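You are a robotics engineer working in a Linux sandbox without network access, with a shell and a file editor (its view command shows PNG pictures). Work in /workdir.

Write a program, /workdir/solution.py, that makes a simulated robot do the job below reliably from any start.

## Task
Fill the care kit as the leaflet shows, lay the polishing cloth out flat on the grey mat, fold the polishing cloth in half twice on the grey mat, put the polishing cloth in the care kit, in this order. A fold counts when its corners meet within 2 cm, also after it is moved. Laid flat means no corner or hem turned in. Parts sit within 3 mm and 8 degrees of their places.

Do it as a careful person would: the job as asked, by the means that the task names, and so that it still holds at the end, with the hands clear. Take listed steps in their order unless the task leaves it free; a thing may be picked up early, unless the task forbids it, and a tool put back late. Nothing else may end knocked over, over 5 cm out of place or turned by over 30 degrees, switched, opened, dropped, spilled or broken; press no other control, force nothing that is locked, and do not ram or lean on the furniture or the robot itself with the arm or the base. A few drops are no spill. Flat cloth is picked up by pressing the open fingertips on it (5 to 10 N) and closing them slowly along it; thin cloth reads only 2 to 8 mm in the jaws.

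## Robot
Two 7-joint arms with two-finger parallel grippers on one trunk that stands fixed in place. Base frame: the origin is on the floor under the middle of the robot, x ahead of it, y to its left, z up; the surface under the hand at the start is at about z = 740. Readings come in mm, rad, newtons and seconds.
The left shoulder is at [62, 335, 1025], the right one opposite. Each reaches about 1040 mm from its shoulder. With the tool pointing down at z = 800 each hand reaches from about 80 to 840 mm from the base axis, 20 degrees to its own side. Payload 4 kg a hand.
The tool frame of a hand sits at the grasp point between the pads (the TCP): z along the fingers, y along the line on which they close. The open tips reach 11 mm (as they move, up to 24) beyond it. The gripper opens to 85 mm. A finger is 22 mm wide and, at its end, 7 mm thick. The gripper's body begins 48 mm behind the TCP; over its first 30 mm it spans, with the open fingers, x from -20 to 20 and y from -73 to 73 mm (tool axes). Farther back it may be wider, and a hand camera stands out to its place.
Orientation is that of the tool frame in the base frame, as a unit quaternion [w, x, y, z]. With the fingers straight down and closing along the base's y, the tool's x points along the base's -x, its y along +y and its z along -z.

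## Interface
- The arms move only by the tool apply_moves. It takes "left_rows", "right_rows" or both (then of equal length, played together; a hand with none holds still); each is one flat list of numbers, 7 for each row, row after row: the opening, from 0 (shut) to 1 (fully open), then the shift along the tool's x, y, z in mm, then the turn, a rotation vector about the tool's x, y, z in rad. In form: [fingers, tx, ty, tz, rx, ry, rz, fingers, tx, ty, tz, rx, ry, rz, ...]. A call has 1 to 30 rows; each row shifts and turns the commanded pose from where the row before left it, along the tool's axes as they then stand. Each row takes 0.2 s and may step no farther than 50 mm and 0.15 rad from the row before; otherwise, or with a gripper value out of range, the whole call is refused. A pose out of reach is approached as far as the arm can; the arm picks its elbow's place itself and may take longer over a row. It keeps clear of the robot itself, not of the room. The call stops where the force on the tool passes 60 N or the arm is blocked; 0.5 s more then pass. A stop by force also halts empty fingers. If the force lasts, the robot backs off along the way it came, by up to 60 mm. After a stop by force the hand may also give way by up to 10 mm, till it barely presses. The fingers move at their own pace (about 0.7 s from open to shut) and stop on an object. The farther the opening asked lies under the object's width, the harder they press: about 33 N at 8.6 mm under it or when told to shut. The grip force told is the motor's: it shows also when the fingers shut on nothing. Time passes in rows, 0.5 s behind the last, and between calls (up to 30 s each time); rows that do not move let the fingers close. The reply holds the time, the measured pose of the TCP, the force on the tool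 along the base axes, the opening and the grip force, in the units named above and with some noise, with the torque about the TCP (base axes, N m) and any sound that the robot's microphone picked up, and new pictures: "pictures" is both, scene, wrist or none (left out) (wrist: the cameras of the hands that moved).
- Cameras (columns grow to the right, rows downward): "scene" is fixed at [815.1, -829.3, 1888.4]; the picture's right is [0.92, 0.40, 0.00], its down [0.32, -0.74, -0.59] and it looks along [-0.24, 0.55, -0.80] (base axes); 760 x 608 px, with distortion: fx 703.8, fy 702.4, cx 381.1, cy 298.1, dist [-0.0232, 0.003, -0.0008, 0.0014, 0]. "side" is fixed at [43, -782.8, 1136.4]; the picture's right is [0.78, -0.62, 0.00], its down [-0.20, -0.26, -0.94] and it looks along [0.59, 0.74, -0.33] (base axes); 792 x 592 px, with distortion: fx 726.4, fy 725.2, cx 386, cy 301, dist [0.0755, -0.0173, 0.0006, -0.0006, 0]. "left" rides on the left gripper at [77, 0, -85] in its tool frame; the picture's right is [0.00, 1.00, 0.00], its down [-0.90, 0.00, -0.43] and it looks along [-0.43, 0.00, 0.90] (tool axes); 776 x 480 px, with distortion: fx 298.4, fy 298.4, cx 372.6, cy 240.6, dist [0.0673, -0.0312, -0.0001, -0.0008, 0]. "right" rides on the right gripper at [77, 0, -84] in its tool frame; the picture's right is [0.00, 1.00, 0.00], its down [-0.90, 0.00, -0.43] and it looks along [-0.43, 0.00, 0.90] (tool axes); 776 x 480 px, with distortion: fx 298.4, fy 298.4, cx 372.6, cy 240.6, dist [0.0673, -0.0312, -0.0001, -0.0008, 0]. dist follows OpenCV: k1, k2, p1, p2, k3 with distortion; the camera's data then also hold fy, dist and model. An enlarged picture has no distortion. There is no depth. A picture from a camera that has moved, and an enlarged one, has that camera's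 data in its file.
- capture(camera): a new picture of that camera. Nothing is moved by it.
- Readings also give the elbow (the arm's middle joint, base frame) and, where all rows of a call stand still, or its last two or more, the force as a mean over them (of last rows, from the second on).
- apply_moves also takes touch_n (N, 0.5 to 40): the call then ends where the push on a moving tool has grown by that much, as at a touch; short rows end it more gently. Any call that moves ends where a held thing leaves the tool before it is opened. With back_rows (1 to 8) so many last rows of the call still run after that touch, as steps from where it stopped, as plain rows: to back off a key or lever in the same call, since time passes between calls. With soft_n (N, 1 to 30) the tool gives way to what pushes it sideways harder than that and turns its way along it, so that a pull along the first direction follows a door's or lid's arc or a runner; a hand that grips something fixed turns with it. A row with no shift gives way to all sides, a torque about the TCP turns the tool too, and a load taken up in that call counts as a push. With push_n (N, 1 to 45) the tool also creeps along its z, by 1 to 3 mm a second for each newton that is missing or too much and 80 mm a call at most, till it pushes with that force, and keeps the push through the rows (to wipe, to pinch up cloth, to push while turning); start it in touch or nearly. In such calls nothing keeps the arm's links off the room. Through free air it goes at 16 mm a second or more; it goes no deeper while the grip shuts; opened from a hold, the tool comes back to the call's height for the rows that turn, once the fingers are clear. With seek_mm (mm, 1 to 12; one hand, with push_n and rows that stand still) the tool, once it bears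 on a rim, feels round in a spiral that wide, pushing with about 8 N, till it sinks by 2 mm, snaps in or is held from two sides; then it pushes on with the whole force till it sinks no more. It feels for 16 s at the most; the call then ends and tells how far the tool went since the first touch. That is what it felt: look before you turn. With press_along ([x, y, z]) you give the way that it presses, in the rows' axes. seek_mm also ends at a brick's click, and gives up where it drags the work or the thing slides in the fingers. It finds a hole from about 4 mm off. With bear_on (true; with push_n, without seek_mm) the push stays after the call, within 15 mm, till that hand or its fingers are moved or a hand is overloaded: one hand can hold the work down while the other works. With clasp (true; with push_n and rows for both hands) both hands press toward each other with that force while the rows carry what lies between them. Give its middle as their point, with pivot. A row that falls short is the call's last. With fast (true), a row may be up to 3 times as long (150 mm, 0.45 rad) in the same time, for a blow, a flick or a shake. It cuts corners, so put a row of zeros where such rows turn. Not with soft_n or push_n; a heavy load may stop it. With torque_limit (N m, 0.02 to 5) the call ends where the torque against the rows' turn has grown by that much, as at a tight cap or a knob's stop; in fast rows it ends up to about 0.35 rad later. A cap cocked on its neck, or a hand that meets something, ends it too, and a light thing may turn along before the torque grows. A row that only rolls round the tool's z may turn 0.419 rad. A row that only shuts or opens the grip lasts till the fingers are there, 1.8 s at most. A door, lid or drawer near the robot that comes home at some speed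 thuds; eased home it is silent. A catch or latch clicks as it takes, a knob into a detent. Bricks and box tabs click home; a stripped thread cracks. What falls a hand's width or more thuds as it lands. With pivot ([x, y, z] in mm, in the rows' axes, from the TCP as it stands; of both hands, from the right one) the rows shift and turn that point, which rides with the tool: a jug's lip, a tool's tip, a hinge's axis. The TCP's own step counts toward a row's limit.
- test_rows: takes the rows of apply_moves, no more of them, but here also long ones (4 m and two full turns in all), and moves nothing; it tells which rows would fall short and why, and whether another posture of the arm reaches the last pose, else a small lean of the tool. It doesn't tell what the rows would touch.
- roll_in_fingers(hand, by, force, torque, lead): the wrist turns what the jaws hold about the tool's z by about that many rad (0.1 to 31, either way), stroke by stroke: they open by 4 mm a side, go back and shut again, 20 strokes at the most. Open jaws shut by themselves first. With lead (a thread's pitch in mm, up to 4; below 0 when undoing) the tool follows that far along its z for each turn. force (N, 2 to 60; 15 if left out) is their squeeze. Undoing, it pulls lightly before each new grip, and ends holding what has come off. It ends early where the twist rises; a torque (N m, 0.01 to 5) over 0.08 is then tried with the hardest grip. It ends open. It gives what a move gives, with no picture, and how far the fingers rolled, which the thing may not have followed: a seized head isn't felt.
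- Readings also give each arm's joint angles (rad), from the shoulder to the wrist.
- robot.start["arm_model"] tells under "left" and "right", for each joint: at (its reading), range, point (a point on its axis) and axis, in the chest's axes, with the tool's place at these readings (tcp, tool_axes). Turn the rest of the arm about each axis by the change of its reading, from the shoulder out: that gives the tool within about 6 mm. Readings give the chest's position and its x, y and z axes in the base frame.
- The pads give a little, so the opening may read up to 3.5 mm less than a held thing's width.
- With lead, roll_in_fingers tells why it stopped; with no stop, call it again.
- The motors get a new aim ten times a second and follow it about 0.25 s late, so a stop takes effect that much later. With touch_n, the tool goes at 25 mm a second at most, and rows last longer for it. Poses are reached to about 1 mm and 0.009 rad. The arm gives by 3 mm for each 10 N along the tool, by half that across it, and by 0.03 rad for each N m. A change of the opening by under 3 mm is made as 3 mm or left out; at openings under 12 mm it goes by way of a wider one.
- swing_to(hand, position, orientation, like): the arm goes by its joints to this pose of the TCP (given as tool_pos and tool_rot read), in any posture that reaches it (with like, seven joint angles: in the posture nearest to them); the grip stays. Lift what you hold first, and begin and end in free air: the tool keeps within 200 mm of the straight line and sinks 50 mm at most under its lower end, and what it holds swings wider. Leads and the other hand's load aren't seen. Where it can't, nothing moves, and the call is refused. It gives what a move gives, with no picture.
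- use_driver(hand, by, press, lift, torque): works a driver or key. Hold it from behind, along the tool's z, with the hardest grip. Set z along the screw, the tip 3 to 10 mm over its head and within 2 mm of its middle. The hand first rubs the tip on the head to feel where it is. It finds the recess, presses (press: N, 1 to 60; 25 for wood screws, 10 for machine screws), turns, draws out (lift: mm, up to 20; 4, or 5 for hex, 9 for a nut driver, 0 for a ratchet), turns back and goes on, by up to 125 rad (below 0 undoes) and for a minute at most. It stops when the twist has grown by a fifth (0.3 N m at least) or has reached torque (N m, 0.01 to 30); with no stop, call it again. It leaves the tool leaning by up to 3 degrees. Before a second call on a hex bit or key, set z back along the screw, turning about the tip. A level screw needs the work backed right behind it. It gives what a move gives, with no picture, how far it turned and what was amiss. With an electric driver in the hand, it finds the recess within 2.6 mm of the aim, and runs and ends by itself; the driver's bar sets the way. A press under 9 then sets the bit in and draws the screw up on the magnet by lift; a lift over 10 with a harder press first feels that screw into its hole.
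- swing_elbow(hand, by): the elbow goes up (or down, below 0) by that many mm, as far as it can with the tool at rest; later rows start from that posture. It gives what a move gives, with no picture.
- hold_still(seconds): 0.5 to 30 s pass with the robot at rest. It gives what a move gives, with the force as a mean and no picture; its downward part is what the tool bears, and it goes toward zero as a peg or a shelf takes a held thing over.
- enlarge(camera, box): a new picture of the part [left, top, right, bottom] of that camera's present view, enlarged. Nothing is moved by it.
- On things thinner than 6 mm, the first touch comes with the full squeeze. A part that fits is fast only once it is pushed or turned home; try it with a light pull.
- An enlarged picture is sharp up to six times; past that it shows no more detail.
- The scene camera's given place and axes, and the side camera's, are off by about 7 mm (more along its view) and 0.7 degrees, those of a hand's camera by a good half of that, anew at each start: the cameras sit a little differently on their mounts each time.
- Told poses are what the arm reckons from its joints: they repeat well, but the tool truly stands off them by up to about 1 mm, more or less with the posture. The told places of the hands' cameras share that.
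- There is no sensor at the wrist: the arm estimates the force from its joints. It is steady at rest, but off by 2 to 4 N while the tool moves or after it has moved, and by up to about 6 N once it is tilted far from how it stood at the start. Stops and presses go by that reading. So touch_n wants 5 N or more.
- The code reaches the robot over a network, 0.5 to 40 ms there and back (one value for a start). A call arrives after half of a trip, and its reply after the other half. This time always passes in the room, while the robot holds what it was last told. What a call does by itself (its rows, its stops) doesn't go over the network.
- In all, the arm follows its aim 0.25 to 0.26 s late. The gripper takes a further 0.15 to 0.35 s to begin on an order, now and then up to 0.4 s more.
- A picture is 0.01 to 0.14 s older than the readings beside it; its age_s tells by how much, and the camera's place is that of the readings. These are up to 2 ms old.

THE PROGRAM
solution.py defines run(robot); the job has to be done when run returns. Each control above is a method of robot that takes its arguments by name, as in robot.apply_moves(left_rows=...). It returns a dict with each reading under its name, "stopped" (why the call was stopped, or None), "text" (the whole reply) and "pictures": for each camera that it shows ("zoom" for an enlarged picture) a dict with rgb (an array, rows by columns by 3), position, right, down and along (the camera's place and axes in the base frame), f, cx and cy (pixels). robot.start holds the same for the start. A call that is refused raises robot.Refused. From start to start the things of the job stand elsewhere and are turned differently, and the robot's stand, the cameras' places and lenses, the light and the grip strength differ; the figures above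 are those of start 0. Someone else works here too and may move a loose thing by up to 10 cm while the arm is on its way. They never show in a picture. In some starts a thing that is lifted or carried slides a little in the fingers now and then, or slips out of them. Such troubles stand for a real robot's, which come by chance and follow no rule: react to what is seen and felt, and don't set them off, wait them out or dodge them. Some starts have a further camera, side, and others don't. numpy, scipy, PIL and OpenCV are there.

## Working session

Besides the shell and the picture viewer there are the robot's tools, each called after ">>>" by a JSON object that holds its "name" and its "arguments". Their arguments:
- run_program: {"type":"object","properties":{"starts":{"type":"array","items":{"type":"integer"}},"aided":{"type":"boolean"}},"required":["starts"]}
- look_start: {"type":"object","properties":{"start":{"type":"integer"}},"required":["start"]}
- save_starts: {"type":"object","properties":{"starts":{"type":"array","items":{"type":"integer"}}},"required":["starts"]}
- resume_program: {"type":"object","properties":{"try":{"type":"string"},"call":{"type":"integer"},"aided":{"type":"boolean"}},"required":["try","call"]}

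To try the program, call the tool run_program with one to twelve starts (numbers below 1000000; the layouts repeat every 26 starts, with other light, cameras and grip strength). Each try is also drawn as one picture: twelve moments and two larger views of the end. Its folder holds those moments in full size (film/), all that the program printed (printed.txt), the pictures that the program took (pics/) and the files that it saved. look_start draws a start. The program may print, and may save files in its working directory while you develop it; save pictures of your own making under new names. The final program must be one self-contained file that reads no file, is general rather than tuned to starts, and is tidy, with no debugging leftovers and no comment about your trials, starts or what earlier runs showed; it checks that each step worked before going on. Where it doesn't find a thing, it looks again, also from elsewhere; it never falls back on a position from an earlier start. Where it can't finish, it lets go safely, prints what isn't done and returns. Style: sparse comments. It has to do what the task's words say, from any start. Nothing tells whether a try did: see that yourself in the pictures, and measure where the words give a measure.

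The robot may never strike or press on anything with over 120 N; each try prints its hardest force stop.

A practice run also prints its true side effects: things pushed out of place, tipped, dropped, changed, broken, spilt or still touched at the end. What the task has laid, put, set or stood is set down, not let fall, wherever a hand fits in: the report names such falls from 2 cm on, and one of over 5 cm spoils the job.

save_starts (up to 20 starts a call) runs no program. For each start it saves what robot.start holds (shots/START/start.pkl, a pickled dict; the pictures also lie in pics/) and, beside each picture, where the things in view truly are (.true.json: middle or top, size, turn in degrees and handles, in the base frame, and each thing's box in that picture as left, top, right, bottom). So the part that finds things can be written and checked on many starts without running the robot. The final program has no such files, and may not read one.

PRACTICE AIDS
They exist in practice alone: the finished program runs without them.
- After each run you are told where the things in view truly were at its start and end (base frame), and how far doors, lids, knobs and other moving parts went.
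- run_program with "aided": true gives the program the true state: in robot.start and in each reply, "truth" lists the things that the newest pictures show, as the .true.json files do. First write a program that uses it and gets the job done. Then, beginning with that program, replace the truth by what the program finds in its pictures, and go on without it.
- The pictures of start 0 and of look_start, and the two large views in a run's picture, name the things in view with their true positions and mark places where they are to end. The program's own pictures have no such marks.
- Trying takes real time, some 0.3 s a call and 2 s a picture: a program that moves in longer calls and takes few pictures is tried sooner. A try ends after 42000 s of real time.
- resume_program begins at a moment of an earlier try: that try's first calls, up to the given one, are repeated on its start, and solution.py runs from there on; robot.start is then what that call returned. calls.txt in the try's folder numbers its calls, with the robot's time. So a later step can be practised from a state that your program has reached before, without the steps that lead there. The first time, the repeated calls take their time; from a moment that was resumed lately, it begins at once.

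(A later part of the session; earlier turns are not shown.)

```bash
cd /workdir; for s in 502 504 505; do echo == $s; sed -n '/put_away/,$p' runs/071_start$s/log.txt | grep -v "survey\|saw \|took\|inhand\|seated\|insert\|shift" | cut -c1-190 | head -48; done
```

```text
== 502
[118] t=357.5 put_away
  [119] see A=0.419 L=[343, 55, 302, 142] tips=[119, 82, 92, 96, 88] T [[513, 56], [465, -18], [734, -42], [734, 198]] open=0.44 top=767 max=345
[119] t=364.0 flatten
[119] t=364.0 stroke
  [121] see A=0.480 L=[342, 56, 292, 168] tips=[84, 119, 85, 88, 97] T [[513, 54], [471, -11], [743, -63], [730, 216]] open=0.51 top=766 max=344
    slant 0 {'left': 61.2125186936413, 'right': 86.31826856070478} l=85.3/0 r=85.3/0 [[513, 54, 741], [471, -11, 743], [743, -63, 741], [730, 216, 742]]
[121] t=371.5 spread
   pinch 38 l=6.9/20 r=2.0/32
    hung l=6.4/18 r=2.0/32 [[386, 152, 807], [364, -111, 817], [406, -51, 1042], [414, 119, 1043]]
    half 4.0 4.7 l=2.4/5 r=2.0/32 [[366, 163, 804], [337, -105, 815], [406, -59, 1042], [417, 132, 1044]]
  [131] see A=0.941 L=[289, 288, 298, 291] tips=[83, 94, 92, 97] T [[515, 186], [509, -105], [809, -101], [807, 191]] open=0.97 top=748 max=420
[131] t=395.7 tug
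[131] t=395.7 stroke
  [133] see A=0.950 L=[296, 296, 299, 291] tips=[88, 91, 90, 87] T [[506, 192], [509, -109], [809, -101], [805, 192]] open=0.99 top=749 max=422
   reached 1 True
[133] t=402.2 fold_once
   pinch 42 l=2.0/32 r=2.0/32
  [139] see A=0.488 L=[301, 147, 300, 145] tips=[91, 97, 92, 93] T [[520, -107], [517, -105], [801, -1], [798, -3]] open=0.51 top=751 max=302
   reached 2 True
[139] t=423.0 fold_twice
   pinch 58 l=4.1/4 r=7.6/14
    bare 0.00 l=4.1/3 r=7.6/14 [[557, -95, 741], [555, -88, 741], [798, -8, 743], [798, -3, 741]]
    tail [655. -89.  -9.] l=1.3/32 r=7.1/13 [[442, -1, 741], [522, -80, 852], [679, -92, 742], [707, -42, 742]]
    ironed l=85.5/1 r=85.3/0 [[553, 37, 752], [682, -72, 742], [692, -99, 742], [724, -48, 743]]
  [150] see A=0.283 L=[144, 158, 156, 153] tips=[97, 93, 125, 104, 98, 118] T [[551, 38], [712, -83], [692, -99], [724, -48]] open=0.3 top=771 max=201
   reached 3 False
   reached 2 False
[150] t=464.0 flatten
[150] t=464.0 shake_out
   pinch 38 l=3.6/5 r=85.3/0
[153] t=478.0 trail
  [158] see A=0.388 L=[148, 298, 147, 145] tips=[98, 120, 94, 120] T [[555, -73], [652, 104], [521, 160], [617, 2]] open=0.41 top=772 max=235
   pinch 38 l=3.2/6 r=85.3/0
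[161] t=510.6 trail
  [166] see A=0.557 L=[139, 322, 132, 301] tips=[91, 117, 83, 118] T [[629, -32], [575, 119], [592, 373], [606, 179]] open=0.58 top=769 max=407
[166] t=528.6 spread
   pinch 38 l=5.2/22 r=1.5/32
    hung l=5.2/22 r=1.5/32 [[784, -74, 981], [799, 93, 813], [788, 259, 968], [768, 90, 802]]
    half 21.5 4.0 l=5.6/23 r=1.5/32 [[784, -98, 978], [791, 98, 832], [786, 282, 964], [778, 89, 837]]
  [183] see A=0.467 L=[41, 418, 13, 397] tips=[89, 99, 81] T [[533, -114], [705, 89], [531, 312], [663, 90]] open=0.49 top=762 max=426
   reached 1 False
[183] t=558.8 flatten
    slant 40 {'left': 42.5240296756819, 'right': 90.48628221137028} l=85.3/0 r=85.3/0 [[533, -114, 749], [705, 89, 741], [531, 312, 744], [663, 90, 740]]
[183] t=558.8 spread
   pinch 38 l=2.0/32 r=2.0/32
    hung l=2.0/32 r=2.0/32 [[555, -167, 804], [504, -120, 1039], [390, 16, 1044], [375, 35, 817]]
    half 4.0 3.4 l=2.0/32 r=2.0/32 [[526, -198, 801], [508, -124, 1038], [386, 21, 1044], [350, 24, 815]]
  [193] see A=0.917 L=[289, 287, 289, 293] tips=[106, 88, 95, 95] T [[603, -141], [819, 54], [631, 280], [425, 79]] open=0.95 top=750 max=422
== 504
[71] t=223.9 put_away
  [72] see A=0.420 L=[344, 57, 300, 142] tips=[84, 121, 83, 87, 98] T [[512, -33], [452, -104], [713, -168], [752, 68]] open=0.44 top=770 max=346
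[72] t=230.5 flatten
[72] t=230.5 stroke
  [74] see A=0.482 L=[343, 59, 290, 167] tips=[118, 85, 86, 99, 84] T [[511, -36], [459, -97], [718, -190], [751, 88]] open=0.52 top=767 max=346
    slant 0 {'left': 62.073494949453206, 'right': 86.66871711813741} l=85.2/0 r=84.8/0 [[511, -36, 741], [459, -97, 745], [718, -190, 741], [751, 88, 742]]
[74] t=238.3 spread
   pinch 38 l=1.9/42 r=1.9/42
    hung l=1.9/42 r=1.9/42 [[347, 68, 812], [314, -209, 815], [358, -154, 1041], [351, 36, 1038]]
    half 1.5 3.7 l=1.9/42 r=1.9/42 [[311, 67, 810], [296, -203, 814], [359, -160, 1042], [351, 42, 1038]]
  [83] see A=0.936 L=[283, 290, 293, 294] tips=[87, 93, 88, 98] T [[465, 82], [461, -212], [756, -204], [752, 91]] open=0.98 top=746 max=420
[83] t=261.6 tug
[83] t=261.6 stroke
  [85] see A=0.957 L=[296, 297, 298, 291] tips=[89, 93, 91, 89] T [[450, 87], [456, -214], [756, -203], [749, 90]] open=0.99 top=747 max=422
   reached 1 True
[85] t=268.8 fold_once
   pinch 42 l=1.9/42 r=1.9/42
  [91] see A=0.490 L=[303, 147, 297, 146] tips=[87, 99, 89, 92] T [[471, -115], [470, -116], [749, -9], [749, -8]] open=0.51 top=752 max=299
   reached 2 True
[91] t=294.2 fold_twice
   pinch 58 l=1.6/42 r=2.9/42
    bare 0.00 l=1.6/42 r=2.9/42 [[511, -101, 742], [510, -100, 745], [747, -15, 743], [749, -7, 741]]
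    tail [650. -66.   2.] l=1.6/41 r=2.9/42 [[524, -86, 854], [523, -85, 857], [673, -63, 743], [676, -56, 741]]
    ironed l=85.2/0 r=85.2/1 [[671, -64, 741], [649, -64, 743], [677, -69, 740], [679, -59, 740]]
  [102] see A=0.260 L=[157, 150, 144, 144] tips=[107, 108, 89, 113] T [[660, -71], [647, -65], [677, -71], [680, -60]] open=0.28 top=761 max=33
   reached 3 True
[102] t=336.9 stow
   pinch 56 l=4.8/8 r=7.6/18
    shut l=4.8/8 r=7.6/18 [[662, -72, 759], [650, -66, 746], [677, -73, 743], [680, -62, 741]]
      F [[-3.4, -3.3, 9.7], [-4.0, -1.1, 10.5]]
    hang l=4.3/7 r=6.8/14 [[635, -70, 788], [631, -50, 785], [609, -65, 757], [604, -41, 742]]
  [114] see A=0.271 L=[155, 151, 142, 157] tips=[123, 98, 91, 108] T [[619, -453], [617, -433], [645, -447], [619, -401]] open=0.28 top=771 max=53
   reached 4 False
   reached 3 False
[114] t=371.1 flatten
[114] t=371.1 shake_out
   pinch 38 l=85.2/0 r=6.5/17
[117] t=382.8 trail
  [122] see A=0.279 L=[100, 212, 127, 250] tips=[97, 93, 98, 81, 118] T [[623, 59], [584, -116], [577, -185], [473, -117]] open=0.3 top=782 max=248
   pinch 38 l=4.0/7 r=85.2/0
[125] t=412.3 trail
  [130] see A=0.282 L=[62, 226, 106, 279] tips=[72, 104, 111] T [[624, -199], [593, -57], [521, 59], [533, -65]] open=0.3 top=773 max=278
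   pinch 38 l=2.9/42 r=85.2/0
[133] t=438.8 trail
  [138] see A=0.250 L=[27, 345, 108, 266] tips=[58, 112, 93] T [[534, -87], [531, 10], [531, 266], [553, 60]] open=0.28 top=781 max=353
[138] t=455.8 spread
   pinch 38 l=5.5/8 r=4.8/7
    hung l=2.9/42 r=2.9/42 [[746, -155, 968], [723, -51, 848], [745, 156, 967], [722, 2, 888]]
== 505
[74] t=220.9 put_away
  [75] see A=0.413 L=[119, 340, 55, 303] tips=[75, 121, 85, 86, 98] T [[589, 17], [571, -70], [826, -6], [750, 224]] open=0.44 top=772 max=344
[75] t=226.4 flatten
[75] t=226.4 stroke
  [77] see A=0.469 L=[144, 342, 56, 297] tips=[71, 117, 88, 90, 99] T [[590, 14], [574, -62], [841, -22], [741, 241]] open=0.51 top=769 max=346
    slant 0 {'left': 62.139751820032274, 'right': 86.89939862926131} l=84.7/0 r=85.1/0 [[590, 14, 741], [574, -62, 744], [841, -22, 741], [741, 241, 742]]
[77] t=234.5 spread
   pinch 38 l=7.9/9 r=2.0/26
    hung l=7.7/8 r=2.0/26 [[391, 156, 811], [417, -107, 826], [406, -56, 1036], [417, 138, 1041]]
    half 4.0 3.5 l=7.7/7 r=2.0/26 [[368, 160, 809], [401, -112, 822], [406, -63, 1036], [417, 144, 1040]]
  [87] see A=0.934 L=[289, 288, 294, 290] tips=[87, 96, 91, 99] T [[520, 188], [515, -104], [813, -103], [813, 190]] open=0.97 top=746 max=419
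[87] t=258.7 tug
[87] t=258.7 stroke
  [89] see A=0.943 L=[290, 287, 297, 293] tips=[85, 98, 89, 95] T [[526, 192], [517, -100], [816, -104], [819, 193]] open=0.98 top=746 max=421
[89] t=266.5 tug
[89] t=266.5 stroke
  [91] see A=0.953 L=[295, 295, 298, 293] tips=[88, 98, 92, 91] T [[520, 198], [515, -103], [816, -104], [817, 192]] open=0.99 top=746 max=423
   reached 1 True
[91] t=272.7 fold_once
   pinch 42 l=2.0/26 r=2.0/26
  [97] see A=0.480 L=[300, 147, 298, 145] tips=[94, 92, 90, 81] T [[523, -108], [520, -106], [803, -2], [800, -2]] open=0.51 top=752 max=302
   reached 2 True
[97] t=293.2 fold_twice
   pinch 58 l=1.5/26 r=7.3/12
    bare 0.00 l=1.5/25 r=7.3/12 [[560, -94, 742], [559, -92, 742], [799, -7, 746], [799, -1, 741]]
    tail [652. -83.  -7.] l=1.5/26 r=7.3/12 [[457, 21, 741], [524, -83, 853], [678, -87, 744], [693, -49, 742]]
    ironed l=85.1/0 r=85.1/0 [[582, -60, 741], [680, -78, 741], [678, -91, 741], [693, -50, 742]]
  [108] see A=0.280 L=[154, 155, 146, 163] tips=[95, 96, 121, 99, 113] T [[584, -64], [679, -78], [678, -91], [693, -50]] open=0.3 top=762 max=110
   reached 3 False
   reached 2 False
[108] t=335.7 flatten
[108] t=335.7 shake_out
   pinch 38 l=2.4/26 r=85.1/0
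[111] t=345.9 trail
  [116] see A=0.238 L=[156, 98, 186, 129] tips=[124, 105, 100, 105, 100] T [[627, 31], [634, 31], [524, 100], [517, 84]] open=0.26 top=776 max=130
   pinch 38 l=4.4/5 r=85.1/0
[119] t=377.4 trail
  [124] see A=0.266 L=[123, 259, 44, 263] tips=[93, 82, 109, 83, 81] T [[537, 179], [624, 123], [647, 342], [574, 358]] open=0.3 top=790 max=240
[124] t=394.1 spread
   pinch 38 l=4.0/3 r=6.8/8
    hung l=2.0/26 r=2.0/26 [[740, 1, 871], [775, -15, 869], [852, 199, 990], [790, 218, 974]]
    half -41.757048116316966 4.6 l=2.4/26 r=2.0/26 [[737, 2, 872], [781, -13, 868], [852, 204, 991], [789, 222, 974]]
  [133] see A=0.358 L=[126, 300, 135, 213] tips=[109, 106, 89, 68, 89] T [[586, -12], [639, -28], [569, 233], [509, 229]] open=0.38 top=758 max=288
   reached 1 False
[133] t=420.9 flatten
[133] t=420.9 stroke
  [135] see A=0.400 L=[127, 303, 144, 224] tips=[110, 94, 94, 67, 88] T [[588, -14], [668, -35], [575, 236], [527, 230]] open=0.43 top=762 max=300
    slant -37.28983925240884 {'left': 105.14305564667598, 'right': 93.45676536106663} l=85.1/0 r=85.1/0 [[588, -14, 743], [668, -35, 741], [575, 236, 745], [527, 230, 744]]
```

```bash
cd /workdir; cut -c1-230 runs/071_start496/log.txt; for s in 499 500 501 503 506 507; do echo == $s; sed -n '/put_away/,$p' runs/071_start$s/log.txt | grep "see A\|shut\|hang\|reached\|MISHAP\|bare" | cut -c1-170; done
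```

```text
cal [665, -9, 0] [665.0, -10.0, 740.0] {'left': array([-1. ,  0.1, -5.7,  1.3,  2.4,  2.1]), 'right': array([-4.9,  3.4,  2. ,  0.2,  2. , -1.1])}
  survey blue at [523, 251, 740] err=[-0.5  0.5  0.2] tilt=0/0 s=0.71
  survey red at [659, 263, 740] err=[-1.1  0.3  0.5] tilt=0/0 s=0.74
  survey black at [742, 316, 740] err=[-1.  -0.2  0. ] tilt=0/0 s=0.65
  survey green at [605, 343, 740] err=[-0.2  0.3  0. ] tilt=0/0 s=0.56
  [10] saw blue at [522, 252, 740] err=[-0.9  1.3  0. ] tilt=0/0 s=0.70
[10] t=53.2 insert blue r az=52 lean=25 room=99
   took l=85.1/0 r=27.5/23 (array([522., 251., 776.]), 0)
    inhand [ 1.2  0.  -0. ] depth 14.9
   seated blue True [0.3 0.2 3.7] 0.6 0.65 5 true [ 1.6 -1.8  0. ] 0
  [22] saw red at [658, 264, 740] err=[-2.1  1.3  0.5] tilt=0/0 s=0.70
[22] t=83.5 shift red l az=-7 lean=20 room=36
   took l=43.2/22 r=85.1/0 (array([660., 264., 755.]), 0)
    <26> stopped in row 4 (left hand): the force on the tool changed by as much as was asked; the commanded pose now lies on the row's line, as far along as the tool got
  [30] saw red at [542, 222, 740] err=[-1.4  0.6  0.5] tilt=0/0 s=0.74
[30] t=106.2 insert red r az=49 lean=25 room=99
   took l=85.1/0 r=43.5/23 (array([542., 221., 755.]), 0)
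    inhand [ 0.8 -1.  -0. ] depth 14.2
   seated blue True [0.7 1.  2. ] 0.62 0.66 6 true [ 1.6 -1.2  0. ] 0
   seated red True [0.3 0.3 0.1] 0.73 0.73 5 true [ 0.7 -1.4 -0.5] 0
  [42] saw black at [742, 317, 740] err=[-1.3  0.6  0. ] tilt=0/0 s=0.65
[42] t=135.2 shift black l az=-2 lean=20 room=99
   took l=26.9/18 r=85.1/0 (array([743., 316., 757.]), 0)
    <46> stopped in row 4 (left hand): the force on the tool changed by as much as was asked; the commanded pose now lies on the row's line, as far along as the tool got
  [50] saw black at [539, 221, 740] err=[-0.6  1.3  0. ] tilt=0/0 s=0.69
[50] t=156.1 insert black r az=49 lean=25 room=99
   took l=85.1/0 r=27.5/17 (array([539., 220., 757.]), 0)
    <55> stopped in row 6 (right hand): the force on the tool changed by as much as was asked; the commanded pose now lies on the row's line, as far along as the tool got
    inhand [ 1.3 -0.6  0. ] depth 1.6
    <57> the right tool went since the first touch: [3.1, -1.5, -7.2] stopped in row 8 (right hand): it sank and bears again, or is held from two sides; the commanded pose is now the measured one
   seated blue True [0.5 0.6 2.9] 0.61 0.67 7 true [ 1.5 -0.7  0. ] 0
   seated red True [-0.   0.   0.4] 0.73 0.74 4 true [ 0.8 -1.9 -0.5] 0
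   seated black False [ 2.7  1.4 -2.2] 0.01 0.03 10 true [-1.9 -5.2  7. ] 27
  [64] saw black seen=False true=(array([ 763., -365.,  769.]), 27)
[64] t=200.7 search black
END 73 T [[545, 4], [524, -85], [785, -22], [710, 206]] open=0.44 top=772 max=345
== 499
  [70] see A=0.426 L=[345, 57, 301, 142] tips=[84, 121, 85, 88, 100] T [[484, 49], [439, -30], [709, -43], [699, 198]] open=0.44 top=771 max=346
  [72] see A=0.491 L=[344, 57, 290, 168] tips=[117, 96, 93, 99, 83] T [[484, 47], [447, -20], [718, -61], [697, 219]] open=0.52 top=768 max=346
  [81] see A=0.935 L=[286, 290, 292, 290] tips=[88, 91, 92, 97] T [[466, 182], [460, -111], [754, -106], [754, 186]] open=0.97 top=748 max=418
  [83] see A=0.953 L=[294, 297, 299, 288] tips=[91, 92, 94, 88] T [[454, 186], [454, -115], [755, -106], [750, 184]] open=0.98 top=749 max=421
  [85] see A=0.957 L=[295, 296, 298, 294] tips=[91, 92, 91, 90] T [[454, 186], [455, -114], [755, -109], [751, 188]] open=0.98 top=746 max=423
   reached 1 True
  [91] see A=0.489 L=[300, 148, 300, 147] tips=[94, 93, 92, 87] T [[471, -108], [466, -106], [751, -4], [749, -4]] open=0.51 top=751 max=303
   reached 2 True
    bare 0.00 l=2.0/29 r=4.9/4 [[508, -94, 744], [506, -90, 743], [749, -9, 743], [749, -4, 741]]
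  [102] see A=0.239 L=[141, 149, 128, 146] tips=[105, 111, 114, 114] T [[681, -47], [685, -42], [682, -54], [683, -45]] open=0.25 top=764 max=12
   reached 3 True
    shut l=7.9/15 r=3.6/29 [[682, -50, 753], [690, -42, 745], [686, -55, 743], [687, -44, 741]]
    hang l=7.2/12 r=3.6/29 [[642, -60, 795], [637, -55, 787], [626, -68, 791], [621, -49, 779]]
  [114] see A=0.249 L=[139, 149, 134, 157] tips=[97, 119, 96, 109] T [[608, -364], [619, -358], [611, -371], [620, -353]] open=0.26 top=766 max=20
   reached 4 True
== 500
  [72] see A=0.425 L=[153, 344, 56, 296] tips=[75, 119, 81, 85, 98] T [[539, -15], [522, -103], [781, -24], [693, 198]] open=0.44 top=768 max=346
  [74] see A=0.488 L=[168, 343, 57, 289] tips=[76, 119, 85, 87, 99] T [[540, -17], [526, -93], [795, -41], [681, 215]] open=0.52 top=766 max=345
  [84] see A=0.934 L=[284, 290, 293, 294] tips=[86, 95, 92, 95] T [[468, 136], [457, -159], [752, -162], [752, 133]] open=0.96 top=750 max=415
  [86] see A=0.959 L=[297, 298, 298, 294] tips=[87, 94, 92, 86] T [[453, 140], [453, -162], [752, -161], [751, 133]] open=0.99 top=748 max=424
   reached 1 True
  [92] see A=0.492 L=[300, 149, 302, 147] tips=[88, 94, 95, 91] T [[469, -108], [468, -105], [752, -3], [748, -4]] open=0.51 top=752 max=302
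   reached 2 True
    bare 0.00 l=1.6/39 r=3.1/9 [[511, -95, 741], [509, -91, 744], [749, -10, 744], [748, -4, 741]]
  [103] see A=0.253 L=[153, 148, 138, 144] tips=[113, 109, 98, 94] T [[676, -61], [673, -59], [684, -65], [683, -57]] open=0.26 top=763 max=13
   reached 3 True
    shut l=6.8/31 r=6.5/40 [[675, -66, 756], [674, -62, 743], [684, -69, 745], [685, -57, 741]]
    hang l=6.5/30 r=5.3/40 [[643, -70, 795], [634, -69, 791], [617, -80, 779], [611, -69, 777]]
  [115] see A=0.252 L=[155, 149, 137, 148] tips=[94, 100, 93, 101] T [[609, -407], [613, -405], [624, -412], [626, -401]] open=0.26 top=768 max=18
   reached 4 True
== 501
  [60] see A=0.422 L=[342, 57, 298, 143] tips=[91, 116, 82, 84, 98] T [[426, -30], [374, -103], [635, -151], [660, 88]] open=0.44 top=772 max=344
  [62] see A=0.487 L=[343, 59, 287, 170] tips=[116, 85, 89, 98, 87] T [[426, -32], [381, -96], [641, -173], [660, 108]] open=0.51 top=770 max=346
  [72] see A=0.932 L=[286, 289, 294, 292] tips=[88, 95, 91, 98] T [[413, 83], [408, -211], [704, -205], [701, 88]] open=0.97 top=748 max=419
  [74] see A=0.950 L=[296, 297, 297, 291] tips=[89, 96, 94, 87] T [[401, 89], [405, -213], [704, -205], [700, 87]] open=0.98 top=749 max=422
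   reached 1 True
  [80] see A=0.489 L=[301, 148, 301, 145] tips=[87, 100, 90, 91] T [[405, -102], [405, -100], [700, -40], [699, -41]] open=0.51 top=752 max=301
   reached 2 True
    bare 0.00 l=1.9/26 r=3.1/26 [[450, -95, 740], [449, -91, 743], [696, -46, 745], [699, -41, 741]]
  [91] see A=0.250 L=[148, 152, 136, 145] tips=[110, 113, 100, 101] T [[641, -74], [646, -73], [628, -82], [630, -75]] open=0.26 top=761 max=20
   reached 3 True
    shut l=6.8/13 r=7.2/12 [[642, -76, 752], [647, -75, 741], [628, -84, 744], [630, -76, 741]]
    hang l=4.0/5 r=6.8/11 [[592, -74, 788], [587, -73, 778], [579, -81, 789], [576, -55, 765]]
  [103] see A=0.249 L=[140, 148, 137, 149] tips=[110, 95, 116] T [[563, -459], [577, -455], [563, -465], [582, -442]] open=0.26 top=764 max=30
   reached 4 True
== 503
  [79] see A=0.421 L=[346, 55, 301, 139] tips=[120, 89, 89, 97, 76] T [[499, 38], [426, -19], [665, -140], [757, 84]] open=0.44 top=771 max=347
  [81] see A=0.493 L=[345, 55, 290, 166] tips=[116, 95, 91, 99, 74] T [[498, 36], [436, -14], [665, -163], [763, 105]] open=0.52 top=768 max=348
  [91] see A=0.905 L=[287, 291, 286, 293] tips=[86, 93, 91, 97] T [[470, 86], [463, -209], [750, -221], [759, 73]] open=0.94 top=762 max=416
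  [93] see A=0.940 L=[298, 298, 295, 292] tips=[89, 93, 92, 89] T [[458, 91], [451, -211], [747, -220], [758, 74]] open=0.98 top=757 max=425
   reached 1 True
  [99] see A=0.498 L=[298, 147, 300, 144] tips=[127, 96, 95, 95] T [[467, -119], [479, -124], [757, -10], [751, -15]] open=0.52 top=755 max=310
   reached 2 True
    bare 0.00 l=2.0/40 r=2.9/41 [[508, -103, 741], [512, -112, 743], [753, -15, 746], [749, -14, 741]]
  [110] see A=0.251 L=[141, 156, 134, 154] tips=[105, 111, 122, 96] T [[685, -53], [689, -62], [684, -69], [678, -64]] open=0.26 top=759 max=16
   reached 3 True
    shut l=4.0/14 r=7.6/19 [[686, -52, 750], [689, -63, 746], [684, -69, 744], [679, -64, 741]]
    hang l=3.6/13 r=7.6/19 [[649, -51, 782], [645, -64, 780], [638, -74, 785], [632, -61, 778]]
  [122] see A=0.251 L=[143, 155, 126, 155] tips=[109, 115, 95] T [[623, -438], [628, -450], [619, -460], [624, -445]] open=0.26 top=768 max=22
   reached 4 True
== 506
  [85] see A=0.414 L=[153, 341, 55, 290] tips=[77, 120, 85, 84, 97] T [[553, -10], [530, -98], [792, -41], [720, 190]] open=0.44 top=771 max=345
  [87] see A=0.470 L=[165, 339, 57, 285] tips=[74, 116, 87, 84, 97] T [[554, -12], [534, -89], [808, -56], [709, 208]] open=0.51 top=768 max=345
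  [95] see A=0.922 L=[285, 287, 292, 291] tips=[86, 91, 92, 99] T [[519, 138], [511, -154], [807, -155], [811, 138]] open=0.97 top=747 max=419
  [97] see A=0.940 L=[294, 297, 297, 290] tips=[85, 89, 92, 85] T [[507, 146], [506, -156], [807, -155], [807, 137]] open=0.99 top=747 max=425
  [99] see A=0.944 L=[294, 295, 297, 295] tips=[89, 90, 91, 85] T [[510, 147], [507, -155], [808, -158], [811, 140]] open=0.99 top=745 max=426
   reached 1 True
  [105] see A=0.480 L=[299, 145, 298, 146] tips=[89, 92, 89, 90] T [[519, -108], [520, -107], [803, -4], [800, -3]] open=0.51 top=752 max=302
   reached 2 True
    bare 0.00 l=8.5/12 r=4.8/5 [[563, -94, 741], [561, -92, 743], [801, -9, 744], [800, -3, 741]]
  [116] see A=0.232 L=[137, 148, 134, 144] tips=[103, 93, 110, 111] T [[677, -79], [686, -75], [688, -80], [687, -71]] open=0.25 top=760 max=13
   reached 3 True
    shut l=7.5/10 r=5.1/6 [[678, -83, 761], [686, -80, 743], [688, -84, 743], [688, -73, 741]]
    hang l=6.8/7 r=4.8/5 [[654, -85, 796], [644, -81, 789], [639, -82, 784], [632, -71, 783]]
  [128] see A=0.229 L=[137, 149, 130, 151] tips=[97, 95, 94, 103] T [[659, -410], [668, -408], [670, -410], [670, -398]] open=0.23 top=766 max=16
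   reached 4 True
== 507
  [79] see A=0.408 L=[145, 339, 58, 295] tips=[78, 118, 81, 86, 97] T [[528, -92], [509, -178], [769, -109], [693, 112]] open=0.43 top=772 max=343
  [81] see A=0.455 L=[160, 338, 58, 285] tips=[79, 116, 85, 89, 96] T [[530, -91], [517, -170], [784, -122], [683, 130]] open=0.49 top=771 max=343
  [89] see A=0.921 L=[288, 285, 292, 288] tips=[85, 96, 95, 98] T [[466, 91], [458, -199], [754, -199], [759, 91]] open=0.97 top=749 max=418
  [91] see A=0.936 L=[287, 286, 296, 294] tips=[83, 90, 94, 101] T [[473, 95], [459, -195], [758, -202], [765, 95]] open=0.98 top=747 max=422
  [93] see A=0.948 L=[296, 297, 298, 291] tips=[86, 93, 94, 85] T [[463, 102], [457, -200], [758, -202], [763, 93]] open=0.99 top=748 max=424
   reached 1 True
  [99] see A=0.486 L=[299, 148, 299, 145] tips=[85, 95, 90, 94] T [[471, -117], [473, -115], [755, -10], [752, -9]] open=0.51 top=751 max=303
   reached 2 True
    bare 0.00 l=3.2/24 r=3.2/24 [[514, -97, 742], [513, -96, 744], [751, -16, 743], [749, -14, 741]]
  [110] see A=0.254 L=[152, 149, 140, 142] tips=[107, 105, 99, 121, 110] T [[677, -53], [671, -53], [676, -65], [674, -61]] open=0.27 top=758 max=13
   reached 3 True
    shut l=7.9/14 r=7.6/13 [[677, -56, 745], [673, -54, 743], [677, -66, 744], [675, -61, 741]]
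    hang l=7.9/15 r=7.2/11 [[626, -56, 777], [626, -52, 776], [625, -68, 771], [618, -61, 768]]
  [122] see A=0.253 L=[149, 149, 136, 149] tips=[120, 98, 91, 109] T [[629, -448], [630, -441], [633, -456], [633, -446]] open=0.26 top=768 max=15
   reached 4 True
```

```bash
cd /workdir; ls -lt --time-style=+%d_%H:%M dev/[exyzpv]*.py | awk '{print $6,$5,$7}' | tr '\n' ';'; echo; for v in 23 25 44 49 51; do echo "=== v$v"; grep -h -A3 "def fold_twice\|def fold_again\|def second" src_v$v/*.py | head -8; done; ls runs | cut -d_ -f1 | uniq -c | awk '{printf "%s:%s ", $2,$1}'
```

```text
30_07:24 2304 dev/e8.py;30_02:05 1751 dev/e7.py;30_00:10 1295 dev/pv.py;29_23:43 1610 dev/e6.py;29_22:06 1236 dev/e5.py;29_21:30 1713 dev/e4.py;29_20:06 1165 dev/p6.py;29_19:35 1078 dev/p5.py;29_19:34 865 dev/p4.py;29_19:31 945 dev/p1.py;29_19:30 476 dev/p3.py;29_19:29 1449 dev/p2.py;29_18:21 393 dev/e2.py;29_17:42 1440 dev/e3.py;29_16:33 1417 dev/e1.py;29_16:33 1261 dev/v0.py;29_14:52 139 dev/v1.py;29_14:52 1762 dev/v2.py;29_11:11 4802 dev/z3.py;29_10:25 10066 dev/z2.py;29_10:25 5272 dev/z1.py;29_10:15 702 dev/y2.py;29_10:12 3793 dev/y1.py;29_09:42 7734 dev/x9.py;29_09:21 6941 dev/x8.py;29_08:42 932 dev/x7.py;29_08:28 7120 dev/x6.py;29_08:06 1792 dev/x5.py;29_07:40 6294 dev/x4.py;29_06:45 4392 dev/x3.py;29_06:31 1353 dev/x2.py;29_06:18 1445 dev/x1.py;
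=== v23
    def fold_twice(self, strip, width=50, gap=28, rise=45, inward=12, inset=20, hover=2.5, left_width=42):
        """Gives the outline of the square.

        Pressing fingers drag the upper layer only, so at the open side they just start a ridge;
=== v25
    def fold_twice(self, strip, width=42, bare=0.0, inset=6.2, bearing_laid=45, lead=80):
        """Gives the outline of the square.

        Pressing fingers drag only the layer they touch, so at the open side they take the lower one by its bare hem.
=== v44
    def fold_twice(self, strip, deep=(34, 46), lane=14, skew=0, iron=0.5, stop=3, sweep=88):
        """Draws the strip within reach and lays its near end on the far one; gives the outline of the square."""
        arms, mat = self.arms, self.mat
        point, along = strip.line(2)
=== v49
    def fold_twice(self, strip):
        """Draws the strip within reach and lays its near end on the far one; gives the outline of the square."""
        arms, mat, deep = self.arms, self.mat, {"left": 34, "right": 46}
        point, along = strip.line(2)
=== v51
    def fold_twice(self, strip):
        """Draws the strip within reach and lays its near end on the far one; gives the outline of the square."""
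        arms, mat, deep = self.arms, self.mat, {"left": 34, "right": 46}
        point, along = strip.line(2)
003:1 004:1 005:1 006:3 007:12 008:6 009:6 010:1 011:6 012:1 013:1 014:6 015:8 016:1 017:12 018:10 019:12 020:12 021:1 022:1 023:12 024:12 025:1 026:1 027:1 028:1 029:1 030:1 031:1 032:1 033:1 034:1 035:1 036:1 037:1 038:1 039:1 040:1 041:1 042:1 043:12 044:4 045:8 046:1 047:1 048:1 049:1 050:12 051:1 052:12 053:1 054:1 055:1 056:1 057:1 058:1 059:1 060:1 061:1 062:1 063:12 064:12 065:12 066:1 067:1 068:1 069:1 070:1 071:12 
```

```bash
cd /workdir; for f in dev/x[1-9].py dev/y[12].py dev/z[123].py dev/e[1-8].py; do echo "--- $f: $(grep -h 'def \|^#' $f | head -8 | tr -s ' ' | tr '\n' ' ' | cut -c1-260)"; done; cat dev/mkr.sh; cat dev/w1.py; cat dev/e8.py
```

```text
--- dev/x1.py: def run(robot):  def both(x,z,half=127): return {h:(at(M+V(x,S[h]*half,z),R[h]),R[h]) for h in HANDS} 
--- dev/x2.py: def run(robot): 
--- dev/x3.py: def held(g): def over(M): return {h:(M+V(-60,S[h]*120,240),aim(0,25)) for h in HANDS} def pass1(g,M,dist):  def both(x,z,half=half): return {h:(at(M+V(x,S[h]*half,z),R[h]),R[h]) for h in HANDS} def pass2(g,M,C,dist=27,w=26):  def both(x,z,l): return {h:(at(M+V
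--- dev/x4.py: def dirv(a): return V(math.cos(math.radians(a)),math.sin(math.radians(a)),0) def held(g,H=HANDS): def over(M): return {h:(M+V(-60,S[h]*120,240),aim(0,25)) for h in HANDS} def unpinch(g,P,R,w,press=2.4,n=4,then=(),shift=None,**kw): def pull(g): return (g.r['rig
--- dev/x5.py: def edge(p,R,w): def trial(g,M,kind,s): def run(robot): 
--- dev/x6.py: def held(g,H=HANDS): def over(M): return {h:(M+V(-60,S[h]*120,240),aim(0,25)) for h in HANDS} def unpinch(g,P,R,w,press=2.4,n=4,then=(),shift=None,**kw): def pinch3(g,P,R,w,press,pre=(),step=5): def pull(g): return (g.r['right_contact_force'][1]-g.r['left_cont
--- dev/x7.py: def trial(g,M,w,press,lean,ws): def run(robot): 
--- dev/x8.py: def held(g,H=HANDS): def over(M): return {h:(M+V(-60,S[h]*120,240),aim(0,25)) for h in HANDS} def unpinch(g,P,R,w,press=2.4,n=4,then=(),shift=None,**kw): def pinch3(g,P,R,w,press,pre=(),step=5): def pull(g): return (g.r['right_contact_force'][1]-g.r['left_cont
--- dev/x9.py: def held(g,H=HANDS): def over(M): return {h:(M+V(-60,S[h]*120,240),aim(0,25)) for h in HANDS} def unpinch(g,P,R,w,press=2.4,n=4,then=(),shift=None,**kw): def pull(g): return (g.r['right_contact_force'][1]-g.r['left_contact_force'][1])/2 def gather(g,P,R,w,pres
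--- dev/y1.py: def over(M): return {h:(M+V(-60,S[h]*120,240),aim(0,25)) for h in HANDS} def test(g,legs): def pair(c,az,half,R): return {h:(at(c+dirv(az+90)*S[h]*half,R[h]),R[h]) for h in HANDS} def sides(az,t,lr): return {h:tilt(aim(az-90*S[h],lr if h=='right' else 48-lr),d
--- dev/y2.py: def run(robot):  def look(leg): 
--- dev/z1.py: # ---- parts (aided experiment) def grasp(part, foot, axes, width): def where(part): def take_azimuth(hand, part, foot, others): def pick(arms, hand, part, axes): def carry(arms, hand, part, foot, axes, height): def let_go(arms, hand, part): def fill(arms, mat
--- dev/z2.py: # ---- cloth (aided experiment) def corners(): def check(arms, mat, tag, *legs): def lifted(poses, height): return {h: p._replace(place=p.place + UP * height) for h, p in poses.items()} def gather(arms, points, axes, width, *before, press=3.2, tries=2):  def a
--- dev/z3.py: def layers(C): def abreast(azimuth, tilt, lean=22): def trials(arms, mat, k):  def at(z, w): return {h: touching(p + UP * z, axes[h], w) for h, p in points.items()} def fold_twice(arms, mat, C, width, inset, press, lean, most): def plough(arms, kit, apex, half
--- dev/e1.py: def edge_reach(view, point, across, along): def run(robot):  def L(s, z, w=width): return abreast({"left": left + across * s + UP * z}, az, 0, w)  def R(s, z, w=width): return abreast({"right": free + across * s + UP * z}, az, 0, w)  def grip(z, w): return {**
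--- dev/e2.py: def note(self, tag): def run(robot): 
--- dev/e3.py: def zoom(arms, hand="right"): def run(robot):  def grip(z, w): 
--- dev/e4.py: def tell(f, tag, centre=None, half=100): def run(robot):  def grip(z, w): 
--- dev/e5.py: def tell(f, tag, centre=None, half=100): def missing(self, corner): def run(robot):  def at(s, z): return {h: touching(edge + inward * s + UP * z, aim(az, 0), 0)} 
--- dev/e6.py: def tell(f, tag, centre=None, half=100): def run(robot):  def at(x, z, w, hands=HANDS): return abreast({h: pins[h] + way * (x + w / 2) + UP * z for h in hands}, az, 0, w, UPRIGHT) 
--- dev/e7.py: def tell(f, tag, centre=None, half=100): def run(robot):  def grip(z, w): 
--- dev/e8.py: def tell(f, tag, C0, centre=None, half=100): def run(robot):  def grip(z, w): 
#!/bin/bash
# dev/mkr.sh source_run experiment.py : builds a resume experiment
cd /workdir; n=$(ls runs | tail -1 | cut -c1-3); cat src/[a-i]_*.py dev/spy.py dev/wc.py dev/w0.py dev/v0.py "$2" > solution.py
echo "FIRST = $((10#$n + 1))" >> solution.py; echo "CAL = \"$(grep -h '^cal' runs/$1/log.txt | head -1)\"" >> solution.py; python dev/undef.py solution.py
class Enough(Exception): pass
PLAN = {394: dict(drop='right'), 405: dict(drop='left'), 417: dict(drop='right'), 395: dict(drop='both'), 423: dict(drop='both')}
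_reached = Folder.reached
def reached(self, stage, cloth):
    r = _reached(self, stage, cloth)
    if stage: log('   reached', stage, bool(r))
    if not r and (stage > 1 and stage > self.stage or self.arms.reply['t'] > LIMIT) or stage and self.arms.reply['t'] > LIMIT + 30: raise Enough()
    return r
Folder.reached = reached
_put_down = Folder.put_down
def put_down(self):
    import sys; log('   MISHAP', repr(sys.exc_info()[1])[:150]); _put_down(self)
Folder.put_down = put_down
_note = Folder.note
def note(self, tag):
    _note(self, tag)
    if tag == 'hung' and V.get('drop') in ('left', 'right', 'both'):
        if V['drop'] == 'both':
            self.arms.go({h: self.arms.moved(h, vec(190, 0, -60)) for h in HANDS})
        self.arms.go({h: Pose(width=20) for h in (HANDS if V['drop'] == 'both' else [V['drop']])}, {'right': Pose(), 'rows': 3}); V['drop'] = 'done'
        raise Slipped('forced')
Folder.note = note
for name in ('brush', 'trail', 'stroke'): traced(Folder, name)
LIMIT = 230
def run(robot):
    V.update(PLAN.get(startno(), {})); robot = Spy(robot); arms = Arms(robot); mat, kit, views = survey(arms); f = Folder(arms, mat, kit); log(V)
    try:
        f.put_away(); log('DONE', arms.reply['t'], tc()[0].tolist())
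    except (Trouble, Enough) as e:
        log('TROUBLE', repr(e)); say(arms, 'trouble', *HANDS)
def tell(f, tag, C0, centre=None, half=100):
    if centre is not None: snap(f.arms, centre, half)
    C = tc()[0]
    log('   ', tag, widths(f.arms), [f.arms.read(h, 'contact_force') for h in HANDS], 'moved', ints(C - C0), 'max', int(max(norm(a - b) for a in C for b in C)))
def run(robot):
    arms, f = resumed(robot, CAL); var = {**BASE, **VARIANTS[variant() % len(VARIANTS)]}; log(os.getcwd(), VARIANTS[variant() % len(VARIANTS)])
    views = [View(robot.start['pictures'][h], arms.mounts[h], arms.pose(h)) for h in HANDS] if 'left' in robot.start['pictures'] else None
    square = Outline(views, f.mat.at(z=CLOTH + 1), 0) if views else f.look(azimuth=0)
    pin, half, press = var['pin'], var['half'], var['press']; C0 = tc()[0]
    point, across = square.line(1)
    frame = Frame(*point[:2], bearing(across) + 90)
    x, y = frame.local(square.points).T
    centre = (y[x < pin].min() + y[x < pin].max()) / 2
    C = frame.at(30, centre - 70, TABLE + 15)
    pins = either_side(frame.at(pin, centre), frame.yaw, half); W = pin + 14
    def grip(z, w):
        tilt = math.degrees(math.asin(var['thick'] / (max(w, 14) + 6))) - np.interp(w, (pin - var['b'], pin - var['a']), (var['peel'], 0))
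        poses = abreast({h: p - heading(frame.yaw) * w / 2 + UP * z for h, p in pins.items()}, frame.yaw, tilt, w)
        return poses
    beside = {hand: pose._replace(place=pose.place + heading(frame.yaw + 90) * SIDE[hand] * 30) for hand, pose in grip(110, W).items()}
    arms.go(beside, grip(45, W), grip(14, W))
    if var['look']: snap(arms, C, 45)
    ws = np.linspace(W, 13, int((W - 13) / var['pace']) + 1)[1:]
    arms.go(*(grip(z, W) for z in (5, 0, -press, -press)), *(grip(-press, w) for w in ws), *[grip(-var['end'], 0)] * 2); tell(f, 'shut', C0, C, 45)
    length = CLOTH_SIZE / 2 - pin
    arms.go({h: arms.moved(h, heading(frame.yaw) * 40 + UP * (length + 42)) for h in HANDS}, step=30); tell(f, 'hang', tc()[0][2])
    if var['lay']:
        f.lay_square(f.kit.at(-192, 0, KIT_FLOOR + 1), f.kit.yaw, half, length, 30, 28, 45); arms.go(f.lifted(60), pictures='wrist'); tell(f, 'laid', tc()[0][2])
BASE = dict(pin=42, half=56, press=4, thick=0.8, pace=4, peel=0, a=4, b=16, end=2, look=0, lay=1)
VARIANTS = [dict(look=0), dict(press=7, end=5), dict(peel=18), dict(pace=2), dict(pin=28)]
```

```bash
cd /workdir; for v in 23 25; do echo "=== v$v"; awk '/def fold_twice/{p=1} p&&/def (stow|look_in_kit|note)/{exit} p' src_v$v/h_cloth.py; done; cat dev/folds.py | head -30
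```

```text
=== v23
    def fold_twice(self, strip, width=50, gap=28, rise=45, inward=12, inset=20, hover=2.5, left_width=42):
        """Gives the outline of the square.

        Pressing fingers drag the upper layer only, so at the open side they just start a ridge;
        lifting the folded side then raises the lower layer into it.
        """
        arms, mat = self.arms, self.mat
        folded, free = strip.middle(0), strip.middle(2)
        across = unit(folded - free)
        azimuth = bearing(across) - 90
        left, right = folded - across * 12 + UP, free + across * inset + UP

        def grip(z, w):
            return {**abreast({"left": left + UP * z}, azimuth, 0, w),
                    **abreast({"right": right + UP * z}, azimuth, 0, gap + (width - gap) * max(0, w - 13) / (left_width - 13))}

        def ridge(w):
            return abreast({"right": right + UP * hover}, azimuth, 0, w)

        self.pinch(grip, left_width, grip(70, left_width))
        top = left + UP * rise - across * inward
        arms.go(ridge(gap), ridge(gap), {**abreast({"left": top}, azimuth), "step": 12}, ridge(gap), holding=["left"])
        self.note("tent")
        views = arms.look(*(ridge(w) for w in np.linspace(gap, 13, 3)[1:]), ridge(0), ridge(0), holding=HANDS)
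        self.overhang([views["right"]], right, azimuth)
        half, length = norm(top - right) / 2, (CLOTH_SIZE - width) / 2
        arms.go(*(abreast(either_side(level(top + right) / 2 + UP * (CLOTH + z), azimuth, half), azimuth) for z in (rise + 15, length + 15)),
                step=22, holding=HANDS)
        self.note("hang")
        end = vec(np.clip(560, mat.x - 150, mat.x - 20), np.clip(0, mat.y - 90, mat.y + 90), CLOTH)
        self.lay_square(end, 0, half, length, 48, 44, 22)
        return self.look()

=== v25
    def fold_twice(self, strip, width=42, bare=0.0, inset=6.2, bearing_laid=45, lead=80):
        """Gives the outline of the square.

        Pressing fingers drag only the layer they touch, so at the open side they take the lower one by its bare hem.
        """
        arms, mat = self.arms, self.mat
        folded, free = strip.middle(0), strip.middle(2)
        across = unit(folded - free)
        azimuth = bearing(across) - 90
        left, right = folded - across * 12 + UP, free + across * inset

        def grip(z, w):
            return abreast({"left": left + UP * z, "right": right + UP * z}, azimuth, 0, w)

        def push(inward, z):
            return abreast({"right": right + across * inward + UP * z}, azimuth, 0, width)

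        approach = [grip(70, width)]
        if bare:
            approach += [{**grip(20, width), **push(9, 14)}, {**push(9, -0.3), "step": 7}, push(9, -0.3), {**push(9 + bare, -0.3), "rows": 3},
                         push(9 + bare, -0.3), push(9 + bare, 10)]
        if not self.pinch(grip, width, *approach):
            raise Slipped("the strip was missed")
        views = arms.look({"right": Pose()}, free=False)
        self.overhang([views["right"]], right, azimuth)
        half, length = norm(left - right) / 2, (CLOTH_SIZE - width) / 2
        arms.go({hand: arms.moved(hand, vec(-25, 0, length + 15)) for hand in HANDS}, step=25, holding=HANDS)
        self.note("hang")
        centre = vec(np.clip(590, mat.x - 85, mat.x - 20), np.clip(20, mat.y - 85, mat.y + 85), CLOTH)
        self.lay_square(centre - heading(bearing_laid) * (length - 75), bearing_laid, half, length, lead, 44, 22)
        return self.look(azimuth=bearing_laid)

import sys,re,glob,numpy as np
np.set_printoptions(precision=0,suppress=True,linewidth=170)
def u(v): return v/np.linalg.norm(v)
for run in sys.argv[1:]:
  for d in sorted(glob.glob(f'/workdir/runs/{run}_start*'),key=lambda s:int(s.split('start')[-1])):
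    try: L=open(d+'/log.txt').read().split('\n')
    except: continue
    out=d.split('/')[-1]+' '
    for l in L:
        m=re.match(r'\s*cloth (\w+(?: near)?) (\[\[.*\]\])(.*)',l)
        if not m: continue
        C=np.array(eval(m[2]))[:,:2]; tag=m[1]
        if tag.startswith('tug'): out+=f" | {tag} "+str(np.array([np.linalg.norm(C[i]-C[(i+1)%4]) for i in range(4)]))
        if tag=='fold1':
            w=u(C[2]+C[3]-C[0]-C[1]); n=np.array([-w[1],w[0]])
            out+=" | f1 near"+str(np.array([(C[1]-C[0])@w,(C[1]-C[0])@n]))+" far"+str(np.array([(C[2]-C[3])@w,(C[2]-C[3])@n]))+" L%.0f %.0f"%(np.linalg.norm(C[0]-C[3]),np.linalg.norm(C[1]-C[2]))
        if tag in('fold2','kit'):
            out+=f" | {tag} max %.0f "%max(np.linalg.norm(a-b) for a in C for b in C)+''.join(str(c) for c in C-C.mean(0))
    print(re.sub(r' +',' ',out).replace('.',''))
```

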